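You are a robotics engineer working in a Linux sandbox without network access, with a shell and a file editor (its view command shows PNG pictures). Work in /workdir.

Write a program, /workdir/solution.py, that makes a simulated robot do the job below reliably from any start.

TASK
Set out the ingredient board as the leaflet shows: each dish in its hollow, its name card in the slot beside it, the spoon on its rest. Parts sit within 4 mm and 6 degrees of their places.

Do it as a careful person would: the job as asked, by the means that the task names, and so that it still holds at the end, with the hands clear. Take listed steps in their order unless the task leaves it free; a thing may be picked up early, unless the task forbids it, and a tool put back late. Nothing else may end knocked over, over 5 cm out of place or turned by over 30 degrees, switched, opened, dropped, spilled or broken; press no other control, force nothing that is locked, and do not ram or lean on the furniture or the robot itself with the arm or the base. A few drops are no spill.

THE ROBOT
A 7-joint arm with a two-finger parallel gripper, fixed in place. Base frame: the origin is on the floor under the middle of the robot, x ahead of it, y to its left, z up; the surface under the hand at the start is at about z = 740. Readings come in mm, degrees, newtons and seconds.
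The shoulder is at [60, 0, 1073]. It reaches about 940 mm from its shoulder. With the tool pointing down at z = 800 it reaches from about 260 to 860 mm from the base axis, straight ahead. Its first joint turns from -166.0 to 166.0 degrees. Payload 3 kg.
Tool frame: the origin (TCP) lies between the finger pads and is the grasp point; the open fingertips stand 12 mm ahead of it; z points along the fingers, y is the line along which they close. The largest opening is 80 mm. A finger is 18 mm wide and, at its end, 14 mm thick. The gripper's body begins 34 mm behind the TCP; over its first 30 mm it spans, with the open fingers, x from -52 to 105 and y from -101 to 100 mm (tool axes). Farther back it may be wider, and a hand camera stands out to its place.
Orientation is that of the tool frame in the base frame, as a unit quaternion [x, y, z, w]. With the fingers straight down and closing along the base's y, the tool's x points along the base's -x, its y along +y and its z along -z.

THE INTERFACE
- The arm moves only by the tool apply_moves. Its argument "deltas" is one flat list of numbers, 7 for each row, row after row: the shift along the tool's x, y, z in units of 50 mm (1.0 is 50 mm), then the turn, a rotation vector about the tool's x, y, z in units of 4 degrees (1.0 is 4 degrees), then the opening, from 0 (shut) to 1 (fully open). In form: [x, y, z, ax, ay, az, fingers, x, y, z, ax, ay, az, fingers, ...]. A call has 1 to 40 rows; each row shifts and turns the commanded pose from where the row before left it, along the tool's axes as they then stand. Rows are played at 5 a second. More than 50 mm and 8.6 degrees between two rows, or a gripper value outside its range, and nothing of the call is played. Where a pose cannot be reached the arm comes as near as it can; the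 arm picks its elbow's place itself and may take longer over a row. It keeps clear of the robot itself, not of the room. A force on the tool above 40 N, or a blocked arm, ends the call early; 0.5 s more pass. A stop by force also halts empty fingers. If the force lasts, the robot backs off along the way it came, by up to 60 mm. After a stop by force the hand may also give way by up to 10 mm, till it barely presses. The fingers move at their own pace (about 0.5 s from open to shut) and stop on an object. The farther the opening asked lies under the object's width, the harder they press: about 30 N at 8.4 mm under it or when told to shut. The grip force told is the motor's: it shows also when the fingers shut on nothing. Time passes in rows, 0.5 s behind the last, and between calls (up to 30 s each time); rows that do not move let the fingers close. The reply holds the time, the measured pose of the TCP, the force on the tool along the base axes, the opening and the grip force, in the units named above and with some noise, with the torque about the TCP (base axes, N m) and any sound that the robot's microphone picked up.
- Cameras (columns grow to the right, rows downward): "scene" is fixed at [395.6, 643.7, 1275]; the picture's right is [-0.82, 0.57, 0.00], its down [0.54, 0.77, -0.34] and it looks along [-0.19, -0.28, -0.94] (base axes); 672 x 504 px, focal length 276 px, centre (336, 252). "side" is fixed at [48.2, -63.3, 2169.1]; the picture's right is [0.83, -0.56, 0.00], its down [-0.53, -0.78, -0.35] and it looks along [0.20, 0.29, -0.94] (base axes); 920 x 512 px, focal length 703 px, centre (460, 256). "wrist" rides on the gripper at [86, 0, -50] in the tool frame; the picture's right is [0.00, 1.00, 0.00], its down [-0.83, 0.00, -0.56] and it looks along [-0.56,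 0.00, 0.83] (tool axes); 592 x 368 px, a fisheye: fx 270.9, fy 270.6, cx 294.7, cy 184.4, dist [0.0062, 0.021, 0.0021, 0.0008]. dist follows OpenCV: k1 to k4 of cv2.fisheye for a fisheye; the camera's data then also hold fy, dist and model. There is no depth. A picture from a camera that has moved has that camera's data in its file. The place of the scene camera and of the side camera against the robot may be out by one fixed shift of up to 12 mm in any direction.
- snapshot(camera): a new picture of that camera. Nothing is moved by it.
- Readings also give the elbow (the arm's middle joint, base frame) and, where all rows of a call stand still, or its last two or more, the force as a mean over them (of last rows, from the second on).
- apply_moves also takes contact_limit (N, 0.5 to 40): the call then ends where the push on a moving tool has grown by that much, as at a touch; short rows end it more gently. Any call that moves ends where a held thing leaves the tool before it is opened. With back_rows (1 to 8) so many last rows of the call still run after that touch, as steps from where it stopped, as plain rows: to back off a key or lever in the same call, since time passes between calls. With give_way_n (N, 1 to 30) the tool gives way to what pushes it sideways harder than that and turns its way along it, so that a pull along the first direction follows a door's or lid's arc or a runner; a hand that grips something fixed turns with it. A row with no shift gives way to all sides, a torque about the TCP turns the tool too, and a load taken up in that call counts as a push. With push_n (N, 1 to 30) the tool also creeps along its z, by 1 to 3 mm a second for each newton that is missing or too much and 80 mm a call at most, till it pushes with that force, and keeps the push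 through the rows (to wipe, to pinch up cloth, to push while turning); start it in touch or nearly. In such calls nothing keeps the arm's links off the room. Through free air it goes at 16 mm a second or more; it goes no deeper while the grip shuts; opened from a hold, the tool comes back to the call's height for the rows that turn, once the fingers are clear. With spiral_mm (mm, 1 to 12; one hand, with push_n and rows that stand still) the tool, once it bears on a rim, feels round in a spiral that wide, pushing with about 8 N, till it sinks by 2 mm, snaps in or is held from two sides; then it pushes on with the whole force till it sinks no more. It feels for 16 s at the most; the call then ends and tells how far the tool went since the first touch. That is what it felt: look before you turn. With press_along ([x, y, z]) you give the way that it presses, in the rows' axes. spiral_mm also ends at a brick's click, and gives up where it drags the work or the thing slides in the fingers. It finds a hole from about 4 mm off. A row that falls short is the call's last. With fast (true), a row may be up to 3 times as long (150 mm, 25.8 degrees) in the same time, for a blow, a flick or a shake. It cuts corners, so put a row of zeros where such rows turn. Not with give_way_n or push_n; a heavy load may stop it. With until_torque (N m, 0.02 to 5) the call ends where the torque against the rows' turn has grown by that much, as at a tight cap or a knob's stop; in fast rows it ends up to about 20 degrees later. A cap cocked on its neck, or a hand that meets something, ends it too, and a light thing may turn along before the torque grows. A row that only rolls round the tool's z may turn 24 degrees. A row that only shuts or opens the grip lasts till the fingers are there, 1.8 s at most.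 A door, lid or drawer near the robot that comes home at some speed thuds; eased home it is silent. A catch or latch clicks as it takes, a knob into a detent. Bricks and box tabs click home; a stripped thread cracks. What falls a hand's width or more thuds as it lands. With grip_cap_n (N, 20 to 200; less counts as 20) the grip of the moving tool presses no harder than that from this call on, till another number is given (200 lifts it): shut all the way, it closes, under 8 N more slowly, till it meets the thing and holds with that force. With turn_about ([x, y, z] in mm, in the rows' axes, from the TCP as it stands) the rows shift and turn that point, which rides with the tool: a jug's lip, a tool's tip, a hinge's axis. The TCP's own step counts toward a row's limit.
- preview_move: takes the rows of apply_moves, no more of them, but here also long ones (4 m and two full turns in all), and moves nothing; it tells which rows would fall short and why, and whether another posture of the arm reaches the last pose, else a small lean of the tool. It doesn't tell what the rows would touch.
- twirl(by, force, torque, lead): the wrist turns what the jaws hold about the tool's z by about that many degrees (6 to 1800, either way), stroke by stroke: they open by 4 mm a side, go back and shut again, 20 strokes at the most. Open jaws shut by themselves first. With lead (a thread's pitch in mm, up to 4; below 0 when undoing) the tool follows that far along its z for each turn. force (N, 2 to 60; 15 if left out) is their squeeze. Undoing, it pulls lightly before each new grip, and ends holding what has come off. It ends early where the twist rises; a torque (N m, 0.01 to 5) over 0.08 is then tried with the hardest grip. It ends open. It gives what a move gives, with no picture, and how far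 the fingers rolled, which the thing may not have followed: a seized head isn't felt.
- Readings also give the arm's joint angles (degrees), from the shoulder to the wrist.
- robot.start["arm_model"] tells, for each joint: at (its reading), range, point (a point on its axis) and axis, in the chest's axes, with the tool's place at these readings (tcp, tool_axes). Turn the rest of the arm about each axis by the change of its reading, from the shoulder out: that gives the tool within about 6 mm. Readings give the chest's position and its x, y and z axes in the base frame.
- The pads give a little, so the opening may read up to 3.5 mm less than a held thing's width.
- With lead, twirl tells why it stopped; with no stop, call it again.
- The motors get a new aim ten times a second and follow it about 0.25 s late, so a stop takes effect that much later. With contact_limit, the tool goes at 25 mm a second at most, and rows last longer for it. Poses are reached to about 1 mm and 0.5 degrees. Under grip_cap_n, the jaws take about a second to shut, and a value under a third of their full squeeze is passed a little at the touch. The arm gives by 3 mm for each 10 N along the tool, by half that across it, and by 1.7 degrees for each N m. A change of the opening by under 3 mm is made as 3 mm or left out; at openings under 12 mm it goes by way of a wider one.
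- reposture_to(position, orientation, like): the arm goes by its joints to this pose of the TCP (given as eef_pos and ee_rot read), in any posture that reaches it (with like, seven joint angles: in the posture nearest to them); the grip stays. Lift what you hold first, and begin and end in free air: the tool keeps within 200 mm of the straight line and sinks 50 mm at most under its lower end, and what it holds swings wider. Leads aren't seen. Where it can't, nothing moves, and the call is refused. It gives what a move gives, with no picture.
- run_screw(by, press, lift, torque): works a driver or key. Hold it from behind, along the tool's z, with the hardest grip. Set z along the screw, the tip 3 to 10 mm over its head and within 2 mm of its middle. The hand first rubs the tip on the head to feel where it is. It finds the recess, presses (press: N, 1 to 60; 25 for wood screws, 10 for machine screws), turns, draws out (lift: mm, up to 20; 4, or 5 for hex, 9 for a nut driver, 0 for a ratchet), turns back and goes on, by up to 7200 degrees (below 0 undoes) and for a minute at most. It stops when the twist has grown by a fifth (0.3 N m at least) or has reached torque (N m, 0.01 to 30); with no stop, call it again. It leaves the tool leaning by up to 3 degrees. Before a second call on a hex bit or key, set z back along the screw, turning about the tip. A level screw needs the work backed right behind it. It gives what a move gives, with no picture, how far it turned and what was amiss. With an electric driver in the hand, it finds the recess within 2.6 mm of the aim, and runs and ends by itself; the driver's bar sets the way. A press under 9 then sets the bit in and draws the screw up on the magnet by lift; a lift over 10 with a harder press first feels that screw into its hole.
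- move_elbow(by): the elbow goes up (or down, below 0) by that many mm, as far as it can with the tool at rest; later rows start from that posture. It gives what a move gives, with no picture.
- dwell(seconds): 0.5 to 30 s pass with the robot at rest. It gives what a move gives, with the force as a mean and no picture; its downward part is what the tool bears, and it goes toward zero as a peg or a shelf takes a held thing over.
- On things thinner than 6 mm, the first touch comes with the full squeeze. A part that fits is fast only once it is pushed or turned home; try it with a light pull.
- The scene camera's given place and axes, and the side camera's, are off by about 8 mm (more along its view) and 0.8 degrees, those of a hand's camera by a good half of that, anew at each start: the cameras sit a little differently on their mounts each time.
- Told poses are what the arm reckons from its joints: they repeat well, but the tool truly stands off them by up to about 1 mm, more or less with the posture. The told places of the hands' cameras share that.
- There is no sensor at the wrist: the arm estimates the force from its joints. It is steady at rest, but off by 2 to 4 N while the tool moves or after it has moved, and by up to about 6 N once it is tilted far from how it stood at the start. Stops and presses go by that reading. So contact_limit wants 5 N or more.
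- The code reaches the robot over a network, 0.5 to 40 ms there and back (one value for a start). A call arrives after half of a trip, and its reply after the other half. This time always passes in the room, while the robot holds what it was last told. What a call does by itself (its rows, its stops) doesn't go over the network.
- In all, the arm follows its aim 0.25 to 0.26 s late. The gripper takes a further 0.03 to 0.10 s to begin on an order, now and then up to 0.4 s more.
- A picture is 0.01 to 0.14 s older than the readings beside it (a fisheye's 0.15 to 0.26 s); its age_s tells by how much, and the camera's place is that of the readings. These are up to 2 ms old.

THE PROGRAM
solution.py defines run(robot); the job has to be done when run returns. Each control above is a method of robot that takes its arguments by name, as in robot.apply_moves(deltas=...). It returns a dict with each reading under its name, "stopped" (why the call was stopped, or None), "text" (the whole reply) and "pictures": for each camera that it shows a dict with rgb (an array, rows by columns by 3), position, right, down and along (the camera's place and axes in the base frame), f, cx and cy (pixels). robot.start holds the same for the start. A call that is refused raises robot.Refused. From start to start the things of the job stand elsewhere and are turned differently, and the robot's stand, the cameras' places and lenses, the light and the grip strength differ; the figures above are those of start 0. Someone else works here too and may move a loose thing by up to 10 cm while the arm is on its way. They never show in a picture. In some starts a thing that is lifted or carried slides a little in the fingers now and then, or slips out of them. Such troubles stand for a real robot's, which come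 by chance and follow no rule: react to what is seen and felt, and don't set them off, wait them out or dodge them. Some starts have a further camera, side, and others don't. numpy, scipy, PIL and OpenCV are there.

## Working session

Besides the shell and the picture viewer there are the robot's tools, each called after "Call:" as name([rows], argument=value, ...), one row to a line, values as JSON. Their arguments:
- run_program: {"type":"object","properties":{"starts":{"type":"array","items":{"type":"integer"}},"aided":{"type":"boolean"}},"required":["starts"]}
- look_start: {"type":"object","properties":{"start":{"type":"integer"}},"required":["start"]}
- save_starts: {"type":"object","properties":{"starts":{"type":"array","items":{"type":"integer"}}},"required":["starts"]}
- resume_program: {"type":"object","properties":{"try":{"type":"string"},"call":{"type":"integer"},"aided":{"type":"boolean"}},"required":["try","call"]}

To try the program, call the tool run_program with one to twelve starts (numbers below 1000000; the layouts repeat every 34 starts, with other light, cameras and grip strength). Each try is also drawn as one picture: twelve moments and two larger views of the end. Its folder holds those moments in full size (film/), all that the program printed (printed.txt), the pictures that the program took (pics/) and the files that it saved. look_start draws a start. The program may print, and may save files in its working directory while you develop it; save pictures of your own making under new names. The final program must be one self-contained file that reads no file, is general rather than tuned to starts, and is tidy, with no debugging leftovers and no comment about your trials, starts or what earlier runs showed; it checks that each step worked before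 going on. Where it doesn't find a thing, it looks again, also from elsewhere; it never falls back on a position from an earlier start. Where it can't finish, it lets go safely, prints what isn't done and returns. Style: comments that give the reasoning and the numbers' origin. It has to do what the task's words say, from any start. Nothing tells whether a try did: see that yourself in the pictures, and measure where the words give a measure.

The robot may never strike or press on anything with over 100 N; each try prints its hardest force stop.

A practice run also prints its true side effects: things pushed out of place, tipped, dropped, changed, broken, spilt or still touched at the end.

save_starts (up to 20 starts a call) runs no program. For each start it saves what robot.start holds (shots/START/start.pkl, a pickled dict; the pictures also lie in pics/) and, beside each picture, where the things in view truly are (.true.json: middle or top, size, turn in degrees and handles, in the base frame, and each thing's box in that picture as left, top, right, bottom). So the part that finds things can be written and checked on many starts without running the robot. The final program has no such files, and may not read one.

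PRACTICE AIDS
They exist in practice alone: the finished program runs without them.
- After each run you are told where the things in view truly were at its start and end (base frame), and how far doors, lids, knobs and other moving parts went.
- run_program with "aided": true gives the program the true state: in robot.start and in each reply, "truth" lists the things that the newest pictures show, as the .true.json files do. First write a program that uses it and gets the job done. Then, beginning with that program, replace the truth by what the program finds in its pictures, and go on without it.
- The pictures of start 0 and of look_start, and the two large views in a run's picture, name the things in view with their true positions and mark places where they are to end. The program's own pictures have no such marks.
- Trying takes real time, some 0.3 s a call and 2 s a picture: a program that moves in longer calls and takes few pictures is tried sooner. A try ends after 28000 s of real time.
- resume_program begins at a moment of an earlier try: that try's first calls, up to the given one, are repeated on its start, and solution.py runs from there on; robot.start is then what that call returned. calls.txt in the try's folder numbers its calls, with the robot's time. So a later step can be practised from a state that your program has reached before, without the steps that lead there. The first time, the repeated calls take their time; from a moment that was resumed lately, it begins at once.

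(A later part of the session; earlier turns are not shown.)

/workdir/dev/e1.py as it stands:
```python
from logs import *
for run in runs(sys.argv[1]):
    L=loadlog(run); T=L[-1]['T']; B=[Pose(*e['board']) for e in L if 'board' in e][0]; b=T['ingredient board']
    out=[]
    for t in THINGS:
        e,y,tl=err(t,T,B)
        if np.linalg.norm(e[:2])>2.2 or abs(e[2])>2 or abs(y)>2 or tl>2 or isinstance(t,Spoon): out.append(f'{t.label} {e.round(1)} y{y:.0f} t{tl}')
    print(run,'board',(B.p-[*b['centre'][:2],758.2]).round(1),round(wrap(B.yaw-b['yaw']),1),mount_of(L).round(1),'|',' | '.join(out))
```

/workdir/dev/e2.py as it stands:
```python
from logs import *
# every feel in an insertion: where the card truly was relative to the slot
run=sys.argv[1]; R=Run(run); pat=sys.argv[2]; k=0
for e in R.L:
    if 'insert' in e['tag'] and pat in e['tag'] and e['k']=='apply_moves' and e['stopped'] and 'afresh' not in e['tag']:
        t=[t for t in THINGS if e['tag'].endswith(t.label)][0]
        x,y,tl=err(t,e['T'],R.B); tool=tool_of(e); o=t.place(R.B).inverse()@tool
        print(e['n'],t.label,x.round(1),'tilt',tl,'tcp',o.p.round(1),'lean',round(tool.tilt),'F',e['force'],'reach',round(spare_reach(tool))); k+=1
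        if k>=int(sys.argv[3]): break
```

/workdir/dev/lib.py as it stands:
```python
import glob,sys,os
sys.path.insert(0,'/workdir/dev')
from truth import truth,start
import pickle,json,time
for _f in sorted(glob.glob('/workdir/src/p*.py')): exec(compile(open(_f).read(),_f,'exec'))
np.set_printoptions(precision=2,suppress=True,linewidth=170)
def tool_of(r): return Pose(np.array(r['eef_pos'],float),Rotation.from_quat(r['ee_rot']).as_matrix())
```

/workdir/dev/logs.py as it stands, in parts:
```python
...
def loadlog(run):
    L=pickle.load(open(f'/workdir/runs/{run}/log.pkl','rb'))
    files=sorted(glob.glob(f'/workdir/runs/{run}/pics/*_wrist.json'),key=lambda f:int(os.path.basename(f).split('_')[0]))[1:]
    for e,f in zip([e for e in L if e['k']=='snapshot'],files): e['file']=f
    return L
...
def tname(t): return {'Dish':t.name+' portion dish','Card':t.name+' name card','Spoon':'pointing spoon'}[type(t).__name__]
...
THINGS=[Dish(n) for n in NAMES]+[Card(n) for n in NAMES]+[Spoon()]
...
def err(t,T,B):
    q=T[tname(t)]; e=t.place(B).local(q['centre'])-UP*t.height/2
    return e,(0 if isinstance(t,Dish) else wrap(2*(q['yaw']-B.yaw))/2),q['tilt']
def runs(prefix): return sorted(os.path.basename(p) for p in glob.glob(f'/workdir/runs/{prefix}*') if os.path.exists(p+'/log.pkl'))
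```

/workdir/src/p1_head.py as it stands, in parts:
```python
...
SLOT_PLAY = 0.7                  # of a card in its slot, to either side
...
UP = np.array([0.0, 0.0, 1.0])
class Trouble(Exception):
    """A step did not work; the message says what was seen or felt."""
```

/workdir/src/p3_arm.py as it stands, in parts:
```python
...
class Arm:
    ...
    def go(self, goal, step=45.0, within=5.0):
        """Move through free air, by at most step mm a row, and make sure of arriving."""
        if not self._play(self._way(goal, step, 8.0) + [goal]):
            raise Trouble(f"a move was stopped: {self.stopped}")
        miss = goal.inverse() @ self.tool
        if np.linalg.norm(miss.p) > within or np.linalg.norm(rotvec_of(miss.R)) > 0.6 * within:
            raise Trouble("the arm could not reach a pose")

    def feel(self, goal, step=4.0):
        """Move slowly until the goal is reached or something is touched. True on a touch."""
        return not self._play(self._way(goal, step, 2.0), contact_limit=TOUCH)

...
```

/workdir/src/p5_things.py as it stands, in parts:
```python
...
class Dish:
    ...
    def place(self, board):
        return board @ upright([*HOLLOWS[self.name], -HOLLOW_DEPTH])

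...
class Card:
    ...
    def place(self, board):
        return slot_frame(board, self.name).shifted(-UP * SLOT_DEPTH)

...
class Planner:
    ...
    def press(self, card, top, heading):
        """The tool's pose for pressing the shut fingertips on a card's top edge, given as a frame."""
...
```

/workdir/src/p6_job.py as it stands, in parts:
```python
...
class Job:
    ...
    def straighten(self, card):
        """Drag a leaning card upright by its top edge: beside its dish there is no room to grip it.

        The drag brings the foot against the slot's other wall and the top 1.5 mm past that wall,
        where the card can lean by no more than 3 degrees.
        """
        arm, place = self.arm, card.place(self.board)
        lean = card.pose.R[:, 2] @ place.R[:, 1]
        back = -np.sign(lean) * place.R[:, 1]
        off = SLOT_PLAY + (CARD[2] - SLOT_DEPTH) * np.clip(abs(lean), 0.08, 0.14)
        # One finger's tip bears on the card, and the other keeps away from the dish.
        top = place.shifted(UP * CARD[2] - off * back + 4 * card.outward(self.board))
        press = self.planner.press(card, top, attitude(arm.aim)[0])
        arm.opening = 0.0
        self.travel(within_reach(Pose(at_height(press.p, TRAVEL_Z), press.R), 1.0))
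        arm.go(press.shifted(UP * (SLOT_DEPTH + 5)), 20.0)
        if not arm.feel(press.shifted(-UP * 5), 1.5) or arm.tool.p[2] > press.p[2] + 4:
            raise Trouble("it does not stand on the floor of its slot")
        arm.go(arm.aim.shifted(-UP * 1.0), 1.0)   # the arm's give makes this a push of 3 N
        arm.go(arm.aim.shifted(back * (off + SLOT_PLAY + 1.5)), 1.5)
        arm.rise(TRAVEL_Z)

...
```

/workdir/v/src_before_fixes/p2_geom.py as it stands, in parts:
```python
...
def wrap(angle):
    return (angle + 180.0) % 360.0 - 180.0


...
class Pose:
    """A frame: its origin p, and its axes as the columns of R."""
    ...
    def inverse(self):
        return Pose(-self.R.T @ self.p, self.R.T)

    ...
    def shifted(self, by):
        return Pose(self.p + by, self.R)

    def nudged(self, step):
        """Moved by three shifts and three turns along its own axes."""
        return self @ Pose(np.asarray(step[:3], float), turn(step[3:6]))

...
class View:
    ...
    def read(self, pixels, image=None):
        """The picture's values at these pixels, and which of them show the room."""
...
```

Call:
run_program(starts=[40,11], aided=true)

```text
start 40: the program ran to its end; ended at 1308 s after 935 calls; force stops 0; side effects: none; picture: runs/018_start40/film.png
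truly, at the start (base frame, mm): ingredient board middle [604.0, 15.0, 756.0], turned -89.0 degrees; pointing spoon middle [531.0, 322.0, 754.0], turned 3.0 degrees; potato portion dish middle [677.0, 484.0, 771.0], turned 176.0 degrees; potato name card middle [528.0, -277.0, 765.0], turned -90.0 degrees; tomato portion dish middle [600.0, -405.0, 765.0], turned -90.0 degrees; tomato name card middle [712.0, -277.0, 765.0], turned -90.0 degrees; chilli portion dish middle [755.0, 336.0, 765.0], turned -87.0 degrees; chilli name card middle [620.0, -277.0, 765.0], turned -90.0 degrees; ginger portion dish middle [477.0, -378.0, 765.0], turned 123.0 degrees; ginger name card middle [482.0, -277.0, 765.0], turned -90.0 degrees; onion portion dish middle [648.0, 333.0, 765.0], turned -87.0 degrees; onion name card middle [758.0, -277.0, 765.0], turned -90.0 degrees; fenugreek portion dish middle [728.0, -405.0, 771.0], turned -90.0 degrees; fenugreek name card middle [666.0, -277.0, 765.0], turned -90.0 degrees; carrot portion dish middle [488.0, 432.0, 771.0], turned -19.0 degrees; carrot name card middle [574.0, -277.0, 765.0], turned -90.0 degrees
truly, at the end (base frame, mm): ingredient board middle [604.0, 15.0, 756.0], turned -89.0 degrees; pointing spoon middle [461.0, -142.0, 768.0], turned -89.0 degrees; potato portion dish middle [663.0, 17.0, 775.0], turned 177.0 degrees; potato name card middle [751.0, 18.0, 769.0], turned -89.0 degrees; tomato portion dish middle [689.0, 141.0, 769.0], turned -89.0 degrees; tomato name card middle [747.0, 141.0, 769.0], turned -89.0 degrees; chilli portion dish middle [695.0, -108.0, 769.0], turned -78.0 degrees; chilli name card middle [753.0, -108.0, 769.0], turned -89.0 degrees; ginger portion dish middle [597.0,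 180.0, 769.0], turned 123.0 degrees; ginger name card middle [534.0, 188.0, 769.0], turned -89.0 degrees; onion portion dish middle [604.0, -151.0, 769.0], turned -88.0 degrees; onion name card middle [544.0, -162.0, 769.0], turned -89.0 degrees; fenugreek portion dish middle [536.0, 81.0, 775.0], turned -92.0 degrees; fenugreek name card middle [456.0, 66.0, 769.0], turned -89.0 degrees; carrot portion dish middle [539.0, -56.0, 775.0], turned 1.0 degrees; carrot name card middle [461.0, -39.0, 769.0], turned -89.0 degrees
  !! 37 set_out/take tomato dish | tomato portion dish [600.0, -405.0, 765.0] -90.0 -> [618.0, -381.0, 765.0] -90.0 tilt 0
tomato dish: it is not where it was
  >> 41 set_out/search tomato dish
  >> 413 review/inspect ginger card
--- lean tests at 419
L tom 1 0 [(5, 4.5), (3, -3.7)]
L pot 1 0 [(8, 7.8), (5, -5.8), (7, -7.2), (3, 4.2), (8, -8.0), (0, -0.8), 'it does not sit well in its place']
L chi 1 0 [(8, 7.3), (3, -3.1)]
L gin 1 0 [(8, 8.4), (4, -5.3), (5, 5.9), (0, -1.5)]
L oni 1 0 [(8, 8.8), (4, -4.7), (3, 4.8), (3, -3.6)]
L fen 1 0 [(8, 6.4), (0, -0.0)]
  !! 686 inspect/straighten carrot card | tomato name card [746.0, 141.0, 769.0] -89.0 -> [747.0, 141.0, 769.0] -89.0 tilt 0
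L car 1 0 [(8, 8.3), (4, -5.4), (3, 4.7), (4, -5.0), (4, 5.4), (0, -0.1), 'it does not sit well in its place']
L tom -1 0 [(8, 7.0), (0, -2.0)]
L pot -1 0 [(8, 8.0), (4, -3.9)]
L chi -1 0 [(8, 7.3), (3, -2.4)]
L gin -1 0 [(8, 8.8), (5, -6.4), (4, 5.5), (4, -1.9)]
L oni -1 0 [(8, 8.3), (5, -6.2), (5, 5.7), (3, -5.5), (6, 6.5), (0, 0.0), 'it does not sit well in its place']
L fen -1 0 [(4, 5.2), (4, -4.0)]
L car -1 0 [(8, -7.7), (3, 3.9)]
The board is set out.
calls 935 clock 1308.2

start 11: the program ran to its end; ended at 1319 s after 931 calls; force stops 0; side effects: none; picture: runs/018_start11/film.png
truly, at the start (base frame, mm): ingredient board middle [576.0, 392.0, 756.0], turned -42.0 degrees; pointing spoon middle [270.0, 523.0, 754.0], turned 43.0 degrees; potato portion dish middle [270.0, 729.0, 771.0], turned 54.0 degrees; potato name card middle [711.0, 107.0, 765.0], turned -45.0 degrees; tomato portion dish middle [852.0, 67.0, 765.0], turned -45.0 degrees; tomato name card middle [841.0, 237.0, 765.0], turned -45.0 degrees; chilli portion dish middle [466.0, 685.0, 765.0], turned 131.0 degrees; chilli name card middle [776.0, 172.0, 765.0], turned -45.0 degrees; ginger portion dish middle [757.0, 13.0, 765.0], turned 116.0 degrees; ginger name card middle [678.0, 74.0, 765.0], turned -45.0 degrees; onion portion dish middle [353.0, 608.0, 765.0], turned -47.0 degrees; onion name card middle [873.0, 269.0, 765.0], turned -45.0 degrees; fenugreek portion dish middle [943.0, 158.0, 771.0], turned -45.0 degrees; fenugreek name card middle [808.0, 204.0, 765.0], turned -45.0 degrees; carrot portion dish middle [160.0, 590.0, 771.0], turned 115.0 degrees; carrot name card middle [743.0, 139.0, 765.0], turned -45.0 degrees
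truly, at the end (base frame, mm): ingredient board middle [576.0, 392.0, 756.0], turned -42.0 degrees; pointing spoon middle [588.0, 182.0, 768.0], turned -43.0 degrees; potato portion dish middle [616.0, 436.0, 775.0], turned 55.0 degrees; potato name card middle [675.0, 500.0, 769.0], turned -42.0 degrees; tomato portion dish middle [542.0, 540.0, 769.0], turned -46.0 degrees; tomato name card middle [582.0, 583.0, 769.0], turned 138.0 degrees; chilli portion dish middle [727.0, 372.0, 769.0], turned 130.0 degrees; chilli name card middle [766.0, 415.0, 769.0], turned -42.0 degrees; ginger portion dish middle [453.0, 499.0, 769.0], turned 115.0 degrees; ginger name card middle [404.0, 462.0, 769.0], turned 138.0 degrees; onion portion dish middle [694.0, 277.0, 769.0], turned -47.0 degrees; onion name card middle [661.0, 226.0, 769.0], turned 138.0 degrees; fenugreek portion dish middle [480.0, 389.0, 775.0], turned -45.0 degrees; fenugreek name card middle [437.0, 319.0, 769.0], turned -42.0 degrees; carrot portion dish middle [583.0, 297.0, 775.0], turned 115.0 degrees; carrot name card middle [514.0, 251.0, 769.0], turned -42.0 degrees
  >> 279 set_out/put/insert/grip_afresh onion card
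--- lean tests at 411
L tom 1 10 [(8, 6.9), (3, -4.1)]
L pot 1 10 [(8, 7.9), (4, -5.8), (3, 5.2), (8, -8.7), (4, 5.4), (0, -0.9), 'it does not sit well in its place']
L chi 1 30 [(7, 7.1), (4, -3.1)]
L gin 1 0 [(8, 8.7), (0, -2.4)]
L oni 1 0 [(8, 9.1), (5, -5.0), (3, 5.0), (4, -4.0)]
L fen 1 0 [(8, 7.0), (0, -1.2)]
L car 1 0 [(7, 8.2), (5, -5.3), (5, 7.1), (6, -7.6), (4, 5.9), (0, -2.4), 'it does not sit well in its place']
L tom -1 10 [(8, 7.6), (7, 7.4), (3, -4.0)]
L pot -1 10 [(2, 4.9), (5, -6.2), (6, 7.8), (6, -7.4), 'it does not stand on the floor of its slot']
L chi -1 30 [(0, -1.2)]
L gin -1 0 [(5, 5.9), (3, -5.5), (4, 4.4), (4, -5.9), (6, 6.9), (0, 0.2), 'it does not sit well in its place']
L oni -1 0 [(8, 8.0), (5, -6.9), (4, 4.1)]
L fen -1 0 [(5, 5.2), (3, -3.2)]
L car -1 0 [(3, 4.2), (4, -6.2), (0, 1.4)]
The board is set out.
calls 931 clock 1319.3
```

```bash
cd /workdir/dev && cat > e22.py <<'E'
from logs import *
for run in runs('018'):
    L=loadlog(run); B=[Pose(*e['board']) for e in L if 'board' in e][0]
    for k,e in enumerate(L[:-1]):
        if 'straighten' in e['tag'] and 'straighten' not in L[k+1]['tag'] and 'straighten' not in L[k-4]['tag']:
            for f in L[k-2:k+1]:
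                t=[t for t in THINGS if f['tag'].endswith(t.label)][0]; o=t.place(B).inverse()@tool_of(f)
                print(run,f['n'],f['tag'],o.p.round(1),round(o.tilt),f['force'],f['stopped'],err(t,f['T'],B))
E
python e22.py; python e1.py 018; python e2.py 018_start11 card 5;  python e2.py 018_start40 card 5
```

```text
018_start11 760 inspect/straighten potato card [ -0.1   8.5 136.3] 10 [-0.6, -0.2, 0.1] None (array([0.13, 1.74, 0.3 ]), 0.4497928058761431, 6)
018_start11 761 inspect/straighten potato card [-0.1  9.  70. ] 10 [-1.0, -0.1, 0.3] None (array([0.13, 1.74, 0.3 ]), 0.4497928058761431, 6)
018_start11 762 inspect/straighten potato card [ 0.3  9.7 54.3] 10 [-0.8, 1.3, 5.3] None (array([0.13, 1.74, 0.3 ]), 0.4497928058761431, 8)
018_start11 board [-0.5 -0.6 -0.5] -0.4 [ 2.9  2.5  6.8 -0.1 -0.3  0.5] | potato card [0.1 1.7 0.3] y0 t8 | ginger card [0.8 1.8 0.3] y0 t8 | onion card [-0.3  1.1  0.3] y0 t4 | fenugreek card [ 1.5 -1.5  0.3] y0 t3 | spoon [-1.4 -0.3  0.5] y-1 t0
018_start40 board [ 0.7  1.  -0.5] 0.4 [  5.8  -3.4 -10.4  -0.4   0.3   0. ] | onion dish [ 2.4 -1.7  0.3] y0 t0 | fenugreek dish [ 2.  -1.5  0.3] y0 t0 | carrot dish [ 1.7 -1.8  0.3] y0 t0 | tomato card [ 3.4 -0.2  0.3] y-0 t0 | potato card [1.4 0.8 0.3] y-0 t3 | chilli card [ 2.5 -0.2  0.3] y-0 t3 | ginger card [ 1.3 -1.   0.3] y-0 t4 | onion card [1.5 0.6 0.3] y-0 t7 | fenugreek card [ 1.2 -1.9  0.3] y-0 t4 | carrot card [1.5 0.6 0.3] y-0 t3 | spoon [ 2.5 -1.6  0.5] y-0 t0
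275 onion card [0.4 0.4 0.3] tilt 0 tcp [15.6  0.3 50.4] lean 30 F [0.5, -0.1, -0.9] reach 95
```

```bash
cd /workdir && python - <<'E'
def sub(f,a,b):
    s=open(f).read(); assert s.count(a)==1,(f,a,s.count(a)); open(f,'w').write(s.replace(a,b))
j='src/p6_job.py'
sub(j,'''        if not arm.feel(press.shifted(-UP * 5), 1.5) or arm.tool.p[2] > press.p[2] + 4:
            raise Trouble("it does not stand on the floor of its slot")
        arm.go(arm.aim.shifted(-UP * 1.0), 1.0)   # the arm's give makes this a push of 3 N
''','''        arm.feel(press.shifted(-UP * 6), 1.5)
        if abs(arm.tool.p[2] - press.p[2]) > 4:
            raise Trouble("it does not stand on the floor of its slot")
        arm.go(arm.tool.shifted(-UP * 1.0), 1.0)  # the arm's give makes this a push of 3 N
''')
sub(j,'back * (off + SLOT_PLAY + 1.5)','back * (off + SLOT_PLAY + 0.2)')
sub(j,'''        The drag brings the foot against the slot's other wall and the top 1.5 mm past that wall,
        where the card can lean by no more than 3 degrees.
''','''        The foot of a leaning card lies at the slot's other wall, so the top is dragged to that wall.
''')
E
cd dev; cat > e23.py <<'E'
from logs import *
# end errors against the board pose that the seated cards and the told board give
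A=[]
for run in [r for a in sys.argv[1:] for r in runs(a)]:
    L=loadlog(run); B=[Pose(*e['board']) for e in L if 'board' in e][0]
    E=[e for e in L if e['tag']=='review']
    if not E: continue
    T=E[0]['T']; b=T['ingredient board']
    def f(x):
        P=B.nudged([x[0],x[1],0,0,0,x[2]]); r=[*((P.p-b['centre'])[:2]/0.35),wrap(P.yaw-b['yaw'])/0.3]
        for t in THINGS[7:14]:
            e,y,tl=err(t,T,P)
            if tl<3: r+=[e[0]/0.8,e[1]/0.5]
        return r
    x=least_squares(f,np.zeros(3)).x; P=B.nudged([x[0],x[1],0,0,0,x[2]])
    D=np.array([err(t,T,P)[0][:2] for t in THINGS]); A.append(D); n=np.linalg.norm(D,axis=1)
    print(run,'board',x.round(1),'spoon',D[-1].round(1),'worst',THINGS[n.argmax()].label,D[n.argmax()].round(1),'tilts',[T[tname(t)]['tilt'] for t in THINGS if T[tname(t)]['tilt']>1])
A=np.array(A); print(A.mean(0)[[0,1,2,3,4,5,6,14]].T,A.std(0)[[0,1,2,3,4,5,6,14]].T)
E
python e23.py 014 017 018
```

```text
014_start34 board [ 0.4  0.4 -0.1] spoon [ 0.9 -0.4] worst ginger card [1.7 0.1] tilts []
014_start35 board [ 0.6  0.7 -0. ] spoon [-0.2  2.1] worst potato dish [-1.2  1.9] tilts []
014_start36 board [0.2 0.  0.1] spoon [-3.1 -1.2] worst spoon [-3.1 -1.2] tilts []
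014_start37 board [-0.5  0.2 -0.1] spoon [ 0.8 -0.3] worst ginger dish [ 1.7 -0. ] tilts [6]
014_start38 board [-0.3 -0.6  0.1] spoon [ 0.4 -0.9] worst ginger dish [-2.4  0.4] tilts [4]
014_start39 board [-0.6 -0.2  0. ] spoon [0.4 0.5] worst fenugreek dish [1.4 0.1] tilts []
014_start40 board [ 1.4 -0.8 -0.1] spoon [-1.3  0.7] worst fenugreek dish [-1.   1.9] tilts []
014_start41 board [-0.7  0.5 -0. ] spoon [0.4 0.7] worst onion dish [ 1.8 -0.3] tilts []
017_start11 board [0.2 0.1 0. ] spoon [-1.8  0.9] worst spoon [-1.8  0.9] tilts []
017_start40 board [ 1.4 -0.3 -0.2] spoon [1.6 0.5] worst spoon [1.6 0.5] tilts []
017_start41 board [-0.5  0.4  0.1] spoon [-0.8 -0.7] worst carrot card [-0.2  2.4] tilts [8]
018_start11 board [-0.   0.2  0.1] spoon [-1.7 -0.8] worst onion dish [ 0.2 -1.9] tilts []
018_start40 board [ 1.4 -0.8 -0.2] spoon [ 0.6 -0.3] worst carrot dish [ 0.5 -1.8] tilts []
[[-0.2  -0.32  0.07  0.04  0.6  -0.11  0.33 -0.28]
 [-0.73 -0.   -0.46  0.02 -0.06  0.23  0.07  0.07]] [[0.76 0.75 0.89 1.33 0.58 0.79 0.8  1.28]
 [0.41 0.83 0.57 0.66 0.83 0.99 0.9  0.89]]
```

```bash
cd /workdir && ls && cat build.sh && wc -l src/*.py && cat src/p1_head.py src/p2_geom.py src/p3_arm.py
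```

```text
__pycache__
build.sh
dev
pics
runs
shots
solution.py
src
start0
v
#!/bin/sh
# usage: build.sh [extra dev files]
cd /workdir && cat src/p*.py "$@" > solution.py && python -m py_compile solution.py && wc -l solution.py
  109 src/p1_head.py
  193 src/p2_geom.py
  122 src/p3_arm.py
  204 src/p4a_board.py
   97 src/p4b_outline.py
  329 src/p5_things.py
  406 src/p6_job.py
 1460 total
"""Set out the ingredient board as its leaflet shows: the dishes, then the name cards, then the spoon.

The fixed cameras only say roughly where the board is. The hand camera is then calibrated on the
board's seven slots and does all the measuring. Every thing is looked at again just before it is
gripped, in the hand before it is set down, and in its place afterwards.

Units are mm, degrees and newtons; positions are in the robot's base frame unless said otherwise.
"""
from contextlib import suppress
from dataclasses import dataclass
from functools import cached_property
from itertools import product

import cv2
import numpy as np
from scipy import ndimage
from scipy.optimize import least_squares
from scipy.spatial.transform import Rotation

# ---------------------------------------------------------------------------------------------
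# The things, as measured in calibrated hand-camera pictures and by touch
# ---------------------------------------------------------------------------------------------

TABLE_Z = 740.0                  # given with the task
TRAY_Z = TABLE_Z + 4.0           # the trays' floor, on which the dishes and the cards stand
BOARD_Z = TABLE_Z + 17.7         # the board's top
BOARD_HALF = (220.0, 165.0)
HOLLOW_DEPTH = 10.0
SLOT_DEPTH = 10.0
SLOT_LENGTH = 48.3
SLOT_PLAY = 0.7                  # of a card in its slot, to either side
SLOT_ENDS = ((-SLOT_LENGTH / 2, 0.0, 0.0), (SLOT_LENGTH / 2, 0.0, 0.0))

# The leaflet's plan, in the board's axes: x to the right, y to the back, the spoon rest in front.
HOLLOWS = {"tomato": (-125, 88), "potato": (0, 60), "chilli": (125, 88), "ginger": (-164.5, -3),
           "onion": (164.5, -3), "fenugreek": (-68.7, -65.6), "carrot": (68.7, -65.6)}
SLOTS = {"tomato": (-125, 145.5), "potato": (0, 145.5), "chilli": (125, 145.5),
         "ginger": (-175, -65.5), "onion": (175, -65.5), "fenugreek": (-54.8, -145.5),
         "carrot": (50, -145.5)}
REST = (152.0, -145.8)           # the spoon's middle; its bowl points along the board's x
REST_RISE = 7.3                  # the floor of the rest's forks over the board's top
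NAMES = tuple(HOLLOWS)


@dataclass(frozen=True)
class DishSize:
    radius: float                # over the rim
    height: float
    line_radius: float           # of the dark line that the glass rim shows as
    line_height: float


LARGE = DishSize(60.0, 54.0, 58.3, 53.0)
SMALL = DishSize(38.0, 42.0, 36.5, 41.0)
SIZES = {name: LARGE if name in ("potato", "fenugreek", "carrot") else SMALL for name in NAMES}
# The lean at which the fingers carry a dish level: the slope of its wall and its sag in the pads.
LEANS = {"tomato": 8.5, "potato": 10.0, "chilli": 12.0, "ginger": 12.4, "onion": 8.5,
         "fenugreek": 10.0, "carrot": 10.0}

CARD = (46.0, 2.6, 42.0)         # length, thickness, height; the name is on both faces

SPOON_HALF = 62.5
SPOON_HANDLE = 7.0               # its width
SPOON_BOWL = (45.0, 17.5, 11.5)  # the bowl's middle along the spoon, and its half axes
SPOON_RISE = 7.0                 # the handle's underside over the tray, in its cradle there
SPOON_THICK = 5.0

# Colours as hues (see hues) less the board's own, which takes out the light's and camera's cast.
FOOD_HUES = {"tomato": (0.51, -0.08), "potato": (-0.23, 0.01), "chilli": (-0.33, 0.24),
             "ginger": (-0.26, 0.09), "onion": (-0.27, -0.23), "fenugreek": (-0.78, 0.24),
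             "carrot": (0.14, 0.02)}
# A card's top edge, lit from above, its face, lit by the wood round it, and the spread about them.
CARD_HUES = {"tomato": ((0.55, -0.15), (0.95, 0.15), 0.27), "potato": ((-0.1, 0.7), (0.07, 1.6), 0.24),
             "ginger": ((-0.58, -0.68), (-0.3, -0.42), 0.27),
             "onion": ((0.1, -0.7), (0.45, -0.85), 0.36), "fenugreek": ((-0.8, 0.24), (-0.56, 0.5), 0.28),
             "carrot": ((0.3, 0.36), (0.5, 1.1), 0.22)}
CARD_BLUR = 0.2                  # how far its colour spreads beyond a card's faces in a close view
SPOON_HUES = ((-0.18, 0.02), (-0.15, 0.08), 0.065)
FAINT = 0.18                     # the least support for an outline in a distant view (see Sighting)
PROFILE_STEP = 0.25              # between the samples of a profile across an outline

# The leaflet is an A3 sheet that leans back. Its three dark pictures, as (left, right, bottom,
# top) from the sheet's lower left corner, show where it stands.
LEAFLET = (420.0, 297.0)
LEAFLET_LEAN = 29.0
LEAFLET_PANELS = ((15, 135.5, 151, 226), (148.5, 270.5, 30, 109), (282.7, 404.3, 18, 110))

# ---------------------------------------------------------------------------------------------
# The robot, from its description and its arm model
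# ---------------------------------------------------------------------------------------------

SHOULDER = np.array([60.0, 0.0, 1073.0])
ARM_STRETCH = 719.4              # shoulder to wrist with the elbow straight: 326.6 + 392.8
ARM_FOLDED = 215.0               # the same with the elbow shut, with 25 mm to spare
WRIST_BACK, WRIST_ASIDE = 207.0, 88.0   # from the TCP to the wrist's middle
WRIST_MIDDLE, WRIST_RANGE = 45.0, 164.0  # the last joint's range, as the tool's heading less its bearing
FULL_OPENING = 80.0
FINGER_TIP = 12.0
PAD_TIP = (9.0, 8.9, 9.25)       # the black pad's outer corner, in a finger whose face is at y = 0
TOUCH = 6.0                      # the force reading wanders by 2 to 4 N while the tool moves
RIMS_Z = BOARD_Z - HOLLOW_DEPTH + LARGE.height   # nothing but the leaflet stands higher
TRAVEL_Z = RIMS_Z + 83.0         # the empty hand travels here, with a good view of what is under it
LONGEST_SLIDE = 15.0             # a thing that slid farther in the fingers would have left them
UP = np.array([0.0, 0.0, 1.0])


class Trouble(Exception):
    """A step did not work; the message says what was seen or felt."""


# ---------------------------------------------------------------------------------------------
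# Geometry and cameras
# ---------------------------------------------------------------------------------------------

def wrap(angle):
    return (angle + 180.0) % 360.0 - 180.0


def level(angle):
    """The horizontal unit vector at this angle from the base's x."""
    return np.array([np.cos(np.radians(angle)), np.sin(np.radians(angle)), 0.0])


def angle_of(vector):
    return float(np.degrees(np.arctan2(vector[1], vector[0])))


def turn(rotvec):
    return Rotation.from_rotvec(np.asarray(rotvec, float), degrees=True).as_matrix()


def rotvec_of(matrix):
    return Rotation.from_matrix(matrix).as_rotvec(degrees=True)


def at_height(point, z):
    return np.array([point[0], point[1], z], float)


@dataclass
class Pose:
    """A frame: its origin p, and its axes as the columns of R."""
    p: np.ndarray
    R: np.ndarray

    def __matmul__(self, other):
        return Pose(self.p + self.R @ other.p, self.R @ other.R)

    def inverse(self):
        return Pose(-self.R.T @ self.p, self.R.T)

    def point(self, local):
        return self.p + np.asarray(local, float) @ self.R.T

    def local(self, point):
        return (np.asarray(point, float) - self.p) @ self.R

    def shifted(self, by):
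        return Pose(self.p + by, self.R)

    def nudged(self, step):
        """Moved by three shifts and three turns along its own axes."""
        return self @ Pose(np.asarray(step[:3], float), turn(step[3:6]))

    @property
    def yaw(self):
        return angle_of(self.R[:, 0])

    @property
    def tilt(self):
        return float(np.degrees(np.arccos(min(1.0, abs(self.R[2, 2])))))


def upright(point, yaw=0.0):
    return Pose(np.asarray(point, float), turn(UP * yaw))


def pointing_down(heading, pitch=0.0):
    """Fingers down, with the hand camera behind them looking toward heading. A pitch raises the
    camera's side of the hand; at 34 degrees the camera looks straight down."""
    return turn(UP * heading) @ turn([0, pitch, 0]) @ np.diag([-1.0, 1.0, -1.0])


def leaning(R, toward, angle):
    """R leant so that downward fingers point by this angle toward a horizontal direction."""
    return turn(np.cross(toward, UP) * angle) @ R


def bearing(point):
    """The direction of a point as seen from the shoulder."""
    return angle_of(point - SHOULDER)


def box_corners(low, high):
    return np.array([[x, y, z] for x in (low[0], high[0]) for y in (low[1], high[1])
                     for z in (low[2], high[2])], float)


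def finger_corners(side, opening):
    """A finger in the tool's axes: 14 mm thick over its pad, flaring to 27 mm at the body."""
    return np.array([[x, side * (opening / 2 + y), z] for x in (-9.5, 9.5)
                     for y, z in ((0, 12), (14, 12), (15, -6), (27, -24), (27, -34), (0, -34))])


class View:
    """One picture with its camera. A hand camera's view also has the tool's pose and opening."""

    def __init__(self, picture, tool=None, opening=FULL_OPENING, board_hue=(0.0, 0.0)):
        self.rgb = np.asarray(picture["rgb"], np.float32)
        u, _, vt = np.linalg.svd(np.array([picture[k] for k in ("right", "down", "along")], float).T)
        self.told = Pose(np.array(picture["position"], float), u @ vt)
        self.focal = np.array([picture["f"], picture.get("fy", picture["f"])])
        self.centre = np.array([picture["cx"], picture["cy"]])
        self.fisheye = np.array(picture["dist"]) if picture.get("model") == "fisheye" else None
        self.tool, self.opening, self.board_hue = tool, opening, np.float32(board_hue)
        self.mount(np.zeros(6))

    def mount(self, error):
        """Allow for the camera sitting off its told place (shifts and turns in its own axes)."""
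        self.pose = self.told.nudged(error)
        self._open = None
        return self

    @cached_property
    def shade(self):
        """The logarithm of the brightness."""
        return np.log(self.rgb.max(-1) + 6.0)

    @cached_property
    def hue(self):
        return hues(cv2.GaussianBlur(self.rgb, (0, 0), 0.7)) - self.board_hue

    def project(self, points, pose=None):
        q = (pose or self.pose).local(points)
        if self.fisheye is None:
            return self.centre + self.focal * q[..., :2] / np.maximum(q[..., 2:], 1e-3)
        r = np.hypot(q[..., 0], q[..., 1]) + 1e-9
        theta = np.arctan2(r, q[..., 2])
        bent = theta * np.polyval([*self.fisheye[::-1], 1.0], theta ** 2)
        return self.centre + self.focal * q[..., :2] * (bent / r)[..., None]

    def _open_pixels(self):
        """The pixels that show the room: inside the lens's circle and not hidden by the hand."""
        if self._open is None:
            rows, cols = self.rgb.shape[:2]
            mask = np.zeros((rows, cols), np.uint8)
            mask[3:-3, 3:-3] = 1
            if self.tool is not None:
                v, u = np.mgrid[:rows, :cols]
                mask[np.hypot(u - self.centre[0], v - self.centre[1]) > 1.07 * self.focal[0]] = 0
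                hand = np.zeros_like(mask)
                edge = np.linspace(-101, 101, 15)
                body = [[x, y, -34.0] for x, ys in ((22, edge), (-52, edge[::-1])) for y in ys]
                cv2.fillPoly(hand, [self.project(self.tool.point(body)).round().astype(np.int32)], 1)
                for side in (-1, 1):
                    pixels = self.project(self.tool.point(finger_corners(side, self.opening)))
                    cv2.fillConvexPoly(hand, cv2.convexHull(pixels.round().astype(np.int32)), 1)
                mask[cv2.dilate(hand, np.ones((9, 9), np.uint8)) > 0] = 0
            self._open = mask
        return self._open

    def read(self, pixels, image=None):
        """The picture's values at these pixels, and which of them show the room."""
        shape = pixels.shape[:-1]
        flat = pixels.reshape(-1, 2).astype(np.float32)
        count = len(flat)
        grid = np.zeros((-(-count // 1000) * 1000, 2), np.float32)  # remap wants a 2-D map
        grid[:count] = np.clip(flat, -10, 10000)
        grid = grid.reshape(-1, 1000, 2)
        image = self.rgb if image is None else image
        values = cv2.remap(image, grid, None, cv2.INTER_LINEAR).reshape(-1, *image.shape[2:])[:count]
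        seen = cv2.remap(self._open_pixels(), grid, None, cv2.INTER_NEAREST).ravel()[:count] > 0
        return values.reshape(shape + image.shape[2:]), seen.reshape(shape)

    def sample(self, points, image=None):
        return self.read(self.project(points), image)

    def plan(self, frame, half_x, half_y, step, image=None):
        """The picture laid onto a frame's xy plane; rows run along y and columns along x."""
        return self.sample(frame.point(plan_grid(half_x, half_y, step)), image)


def plan_grid(half_x, half_y, step):
    x, y = np.meshgrid(*(np.arange(-round(h / step), round(h / step) + 1) * step
                         for h in (half_x, half_y)))
    return np.stack([x, y, np.zeros_like(x)], -1)


def plan_point(shape, index, step):
    """The place, in the plan's own frame, of a plan's (row, column)."""
    return np.array([index[1] - shape[1] // 2, index[0] - shape[0] // 2, 0.0]) * step


def peak(score):
    return np.unravel_index(int(np.argmax(score)), score.shape)


def hues(rgb):
    """log(red/green) and log(green/blue): shade leaves them alone, a colour cast only shifts them."""
    logs = np.log(np.asarray(rgb, np.float32) + 4.0)
    return np.stack([logs[..., 0] - logs[..., 1], logs[..., 1] - logs[..., 2]], -1)



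# ---------------------------------------------------------------------------------------------
# The arm
# ---------------------------------------------------------------------------------------------

def attitude(tool):
    """A tool pose's heading, counted within the last joint's range, and its lean in that heading."""
    axis = np.cross(-UP, tool.R[:, 2])
    lean = axis / (np.linalg.norm(axis) + 1e-12) * tool.tilt
    middle = bearing(tool.p) + WRIST_MIDDLE
    heading = middle + wrap(angle_of(-(turn(-lean) @ tool.R)[:, 0]) - middle)
    return heading, turn(-UP * heading) @ lean


def spare_reach(tool):
    """How far the arm is from being stretched straight at this pose."""
    z = tool.R[:, 2]
    span = tool.p - WRIST_BACK * z - SHOULDER
    return ARM_STRETCH - np.hypot(span @ z, np.linalg.norm(np.cross(span, z)) - WRIST_ASIDE)


def spare_roll(tool):
    """How far the last joint is from the end of its range at this pose."""
    return WRIST_RANGE - abs(wrap(attitude(tool)[0] - bearing(tool.p) - WRIST_MIDDLE))


def within_reach(tool, spare=15.0):
    """The pose, drawn toward the robot as far as it takes to leave the elbow a little bent."""
    for _ in range(20):
        tool = tool.shifted(-max(spare - spare_reach(tool), 0.0) * level(bearing(tool.p)))
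    return tool


def eased(count):
    """The share of a move done after each row, at least count rows, starting and ending gently."""
    rows = np.arange(1, count + 1 + (2 if count > 1 else 0))
    speed = np.minimum(np.minimum(rows, rows[::-1]) / 3.0, 1.0)
    return np.cumsum(speed) / speed.sum()


class Arm:
    """Moves to poses in the base frame, keeps the latest readings and takes hand-camera views."""

    def __init__(self, robot):
        self.robot = robot
        self.mount, self.board_hue = np.zeros(6), np.zeros(2)
        self._read(robot.start)
        self.aim, self.opening = self.tool, self.width

    def _read(self, reply):
        self.tool = Pose(np.array(reply["eef_pos"], float), Rotation.from_quat(reply["ee_rot"]).as_matrix())
        self.width, self.stopped = reply["gripper_width"], reply["stopped"]

    def _play(self, poses, **options):
        """Pass through poses a row apart. Returns False if the robot ended the move early."""
        for first in range(0, len(poses), 40):
            deltas = []
            for pose in poses[first:first + 40]:
                row = self.aim.inverse() @ pose
                deltas += [*row.p / 50, *rotvec_of(row.R) / 4, min(self.opening / FULL_OPENING, 1.0)]
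                self.aim = pose
            self._read(self.robot.apply_moves(deltas=[float(d) for d in deltas], **options))
            if self.stopped:
                self.aim = self.tool
                return False
        # Rows count from the robot's own aim, which drifts from ours by up to 1 mm, while a pose is
        # met to 0.5 mm: a third of each small miss is put down to drift.
        miss = self.aim.inverse() @ self.tool
        share = 0.35 if np.linalg.norm(miss.p) < 3 else 1.0
        self.aim = self.aim.nudged(share * np.concatenate([miss.p, rotvec_of(miss.R)]))
        return True

    def _way(self, goal, step, swing):
        """Poses along the straight line to a goal, bent inward where that would be out of reach.
        Heading and lean are blended apart, so the wrist turns the way its range allows and a held
        dish stays level."""
        (heading, lean), (end_heading, end_lean) = attitude(self.aim), attitude(goal)
        turning = np.hypot(end_heading - heading, np.linalg.norm(end_lean - lean))
        count = int(np.ceil(max(np.linalg.norm(goal.p - self.aim.p) / step, turning / swing, 1)))
        spare = min(spare_reach(self.aim), spare_reach(goal), 15.0) - 0.1
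        while True:
            poses = [within_reach(Pose(self.aim.p + s * (goal.p - self.aim.p),
                                       turn(UP * (heading + s * (end_heading - heading)))
                                       @ turn(lean + s * (end_lean - lean)) @ pointing_down(0)), spare)
                     for s in eased(count)]
            rows = [before.inverse() @ after for before, after in zip([self.aim] + poses, poses)]
            if all(np.linalg.norm(row.p) < 48 and np.linalg.norm(rotvec_of(row.R)) < 8.4 for row in rows):
                return poses         # the robot's limits for a row are 50 mm and 8.6 degrees
            count += 1

    def go(self, goal, step=45.0, within=5.0):
        """Move through free air, by at most step mm a row, and make sure of arriving."""
        if not self._play(self._way(goal, step, 8.0) + [goal]):
            raise Trouble(f"a move was stopped: {self.stopped}")
        miss = goal.inverse() @ self.tool
        if np.linalg.norm(miss.p) > within or np.linalg.norm(rotvec_of(miss.R)) > 0.6 * within:
            raise Trouble("the arm could not reach a pose")

    def feel(self, goal, step=4.0):
        """Move slowly until the goal is reached or something is touched. True on a touch."""
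        return not self._play(self._way(goal, step, 2.0), contact_limit=TOUCH)

    def rise(self, z, step=25.0):
        """Go straight up to this height, if the tool is lower."""
        if self.aim.p[2] < z - 2:
            self.go(within_reach(Pose(at_height(self.aim.p, z), self.aim.R), 1.0), step)

    def set_opening(self, opening):
        self.opening = opening
        self._play([self.aim] * 3)

    @property
    def holding(self):
        """Shut on nothing the fingers read 0, and on the thinnest thing here about 2."""
        return self.opening == 0 and self.width > 1.0

    def look(self):
        """A hand-camera view. The camera's picture is up to 0.26 s old, so the arm rests first."""
        self._read(self.robot.dwell(seconds=0.5))
        picture = self.robot.snapshot(camera="wrist")["pictures"]["wrist"]
        return View(picture, self.tool, self.width, self.board_hue).mount(self.mount)
```

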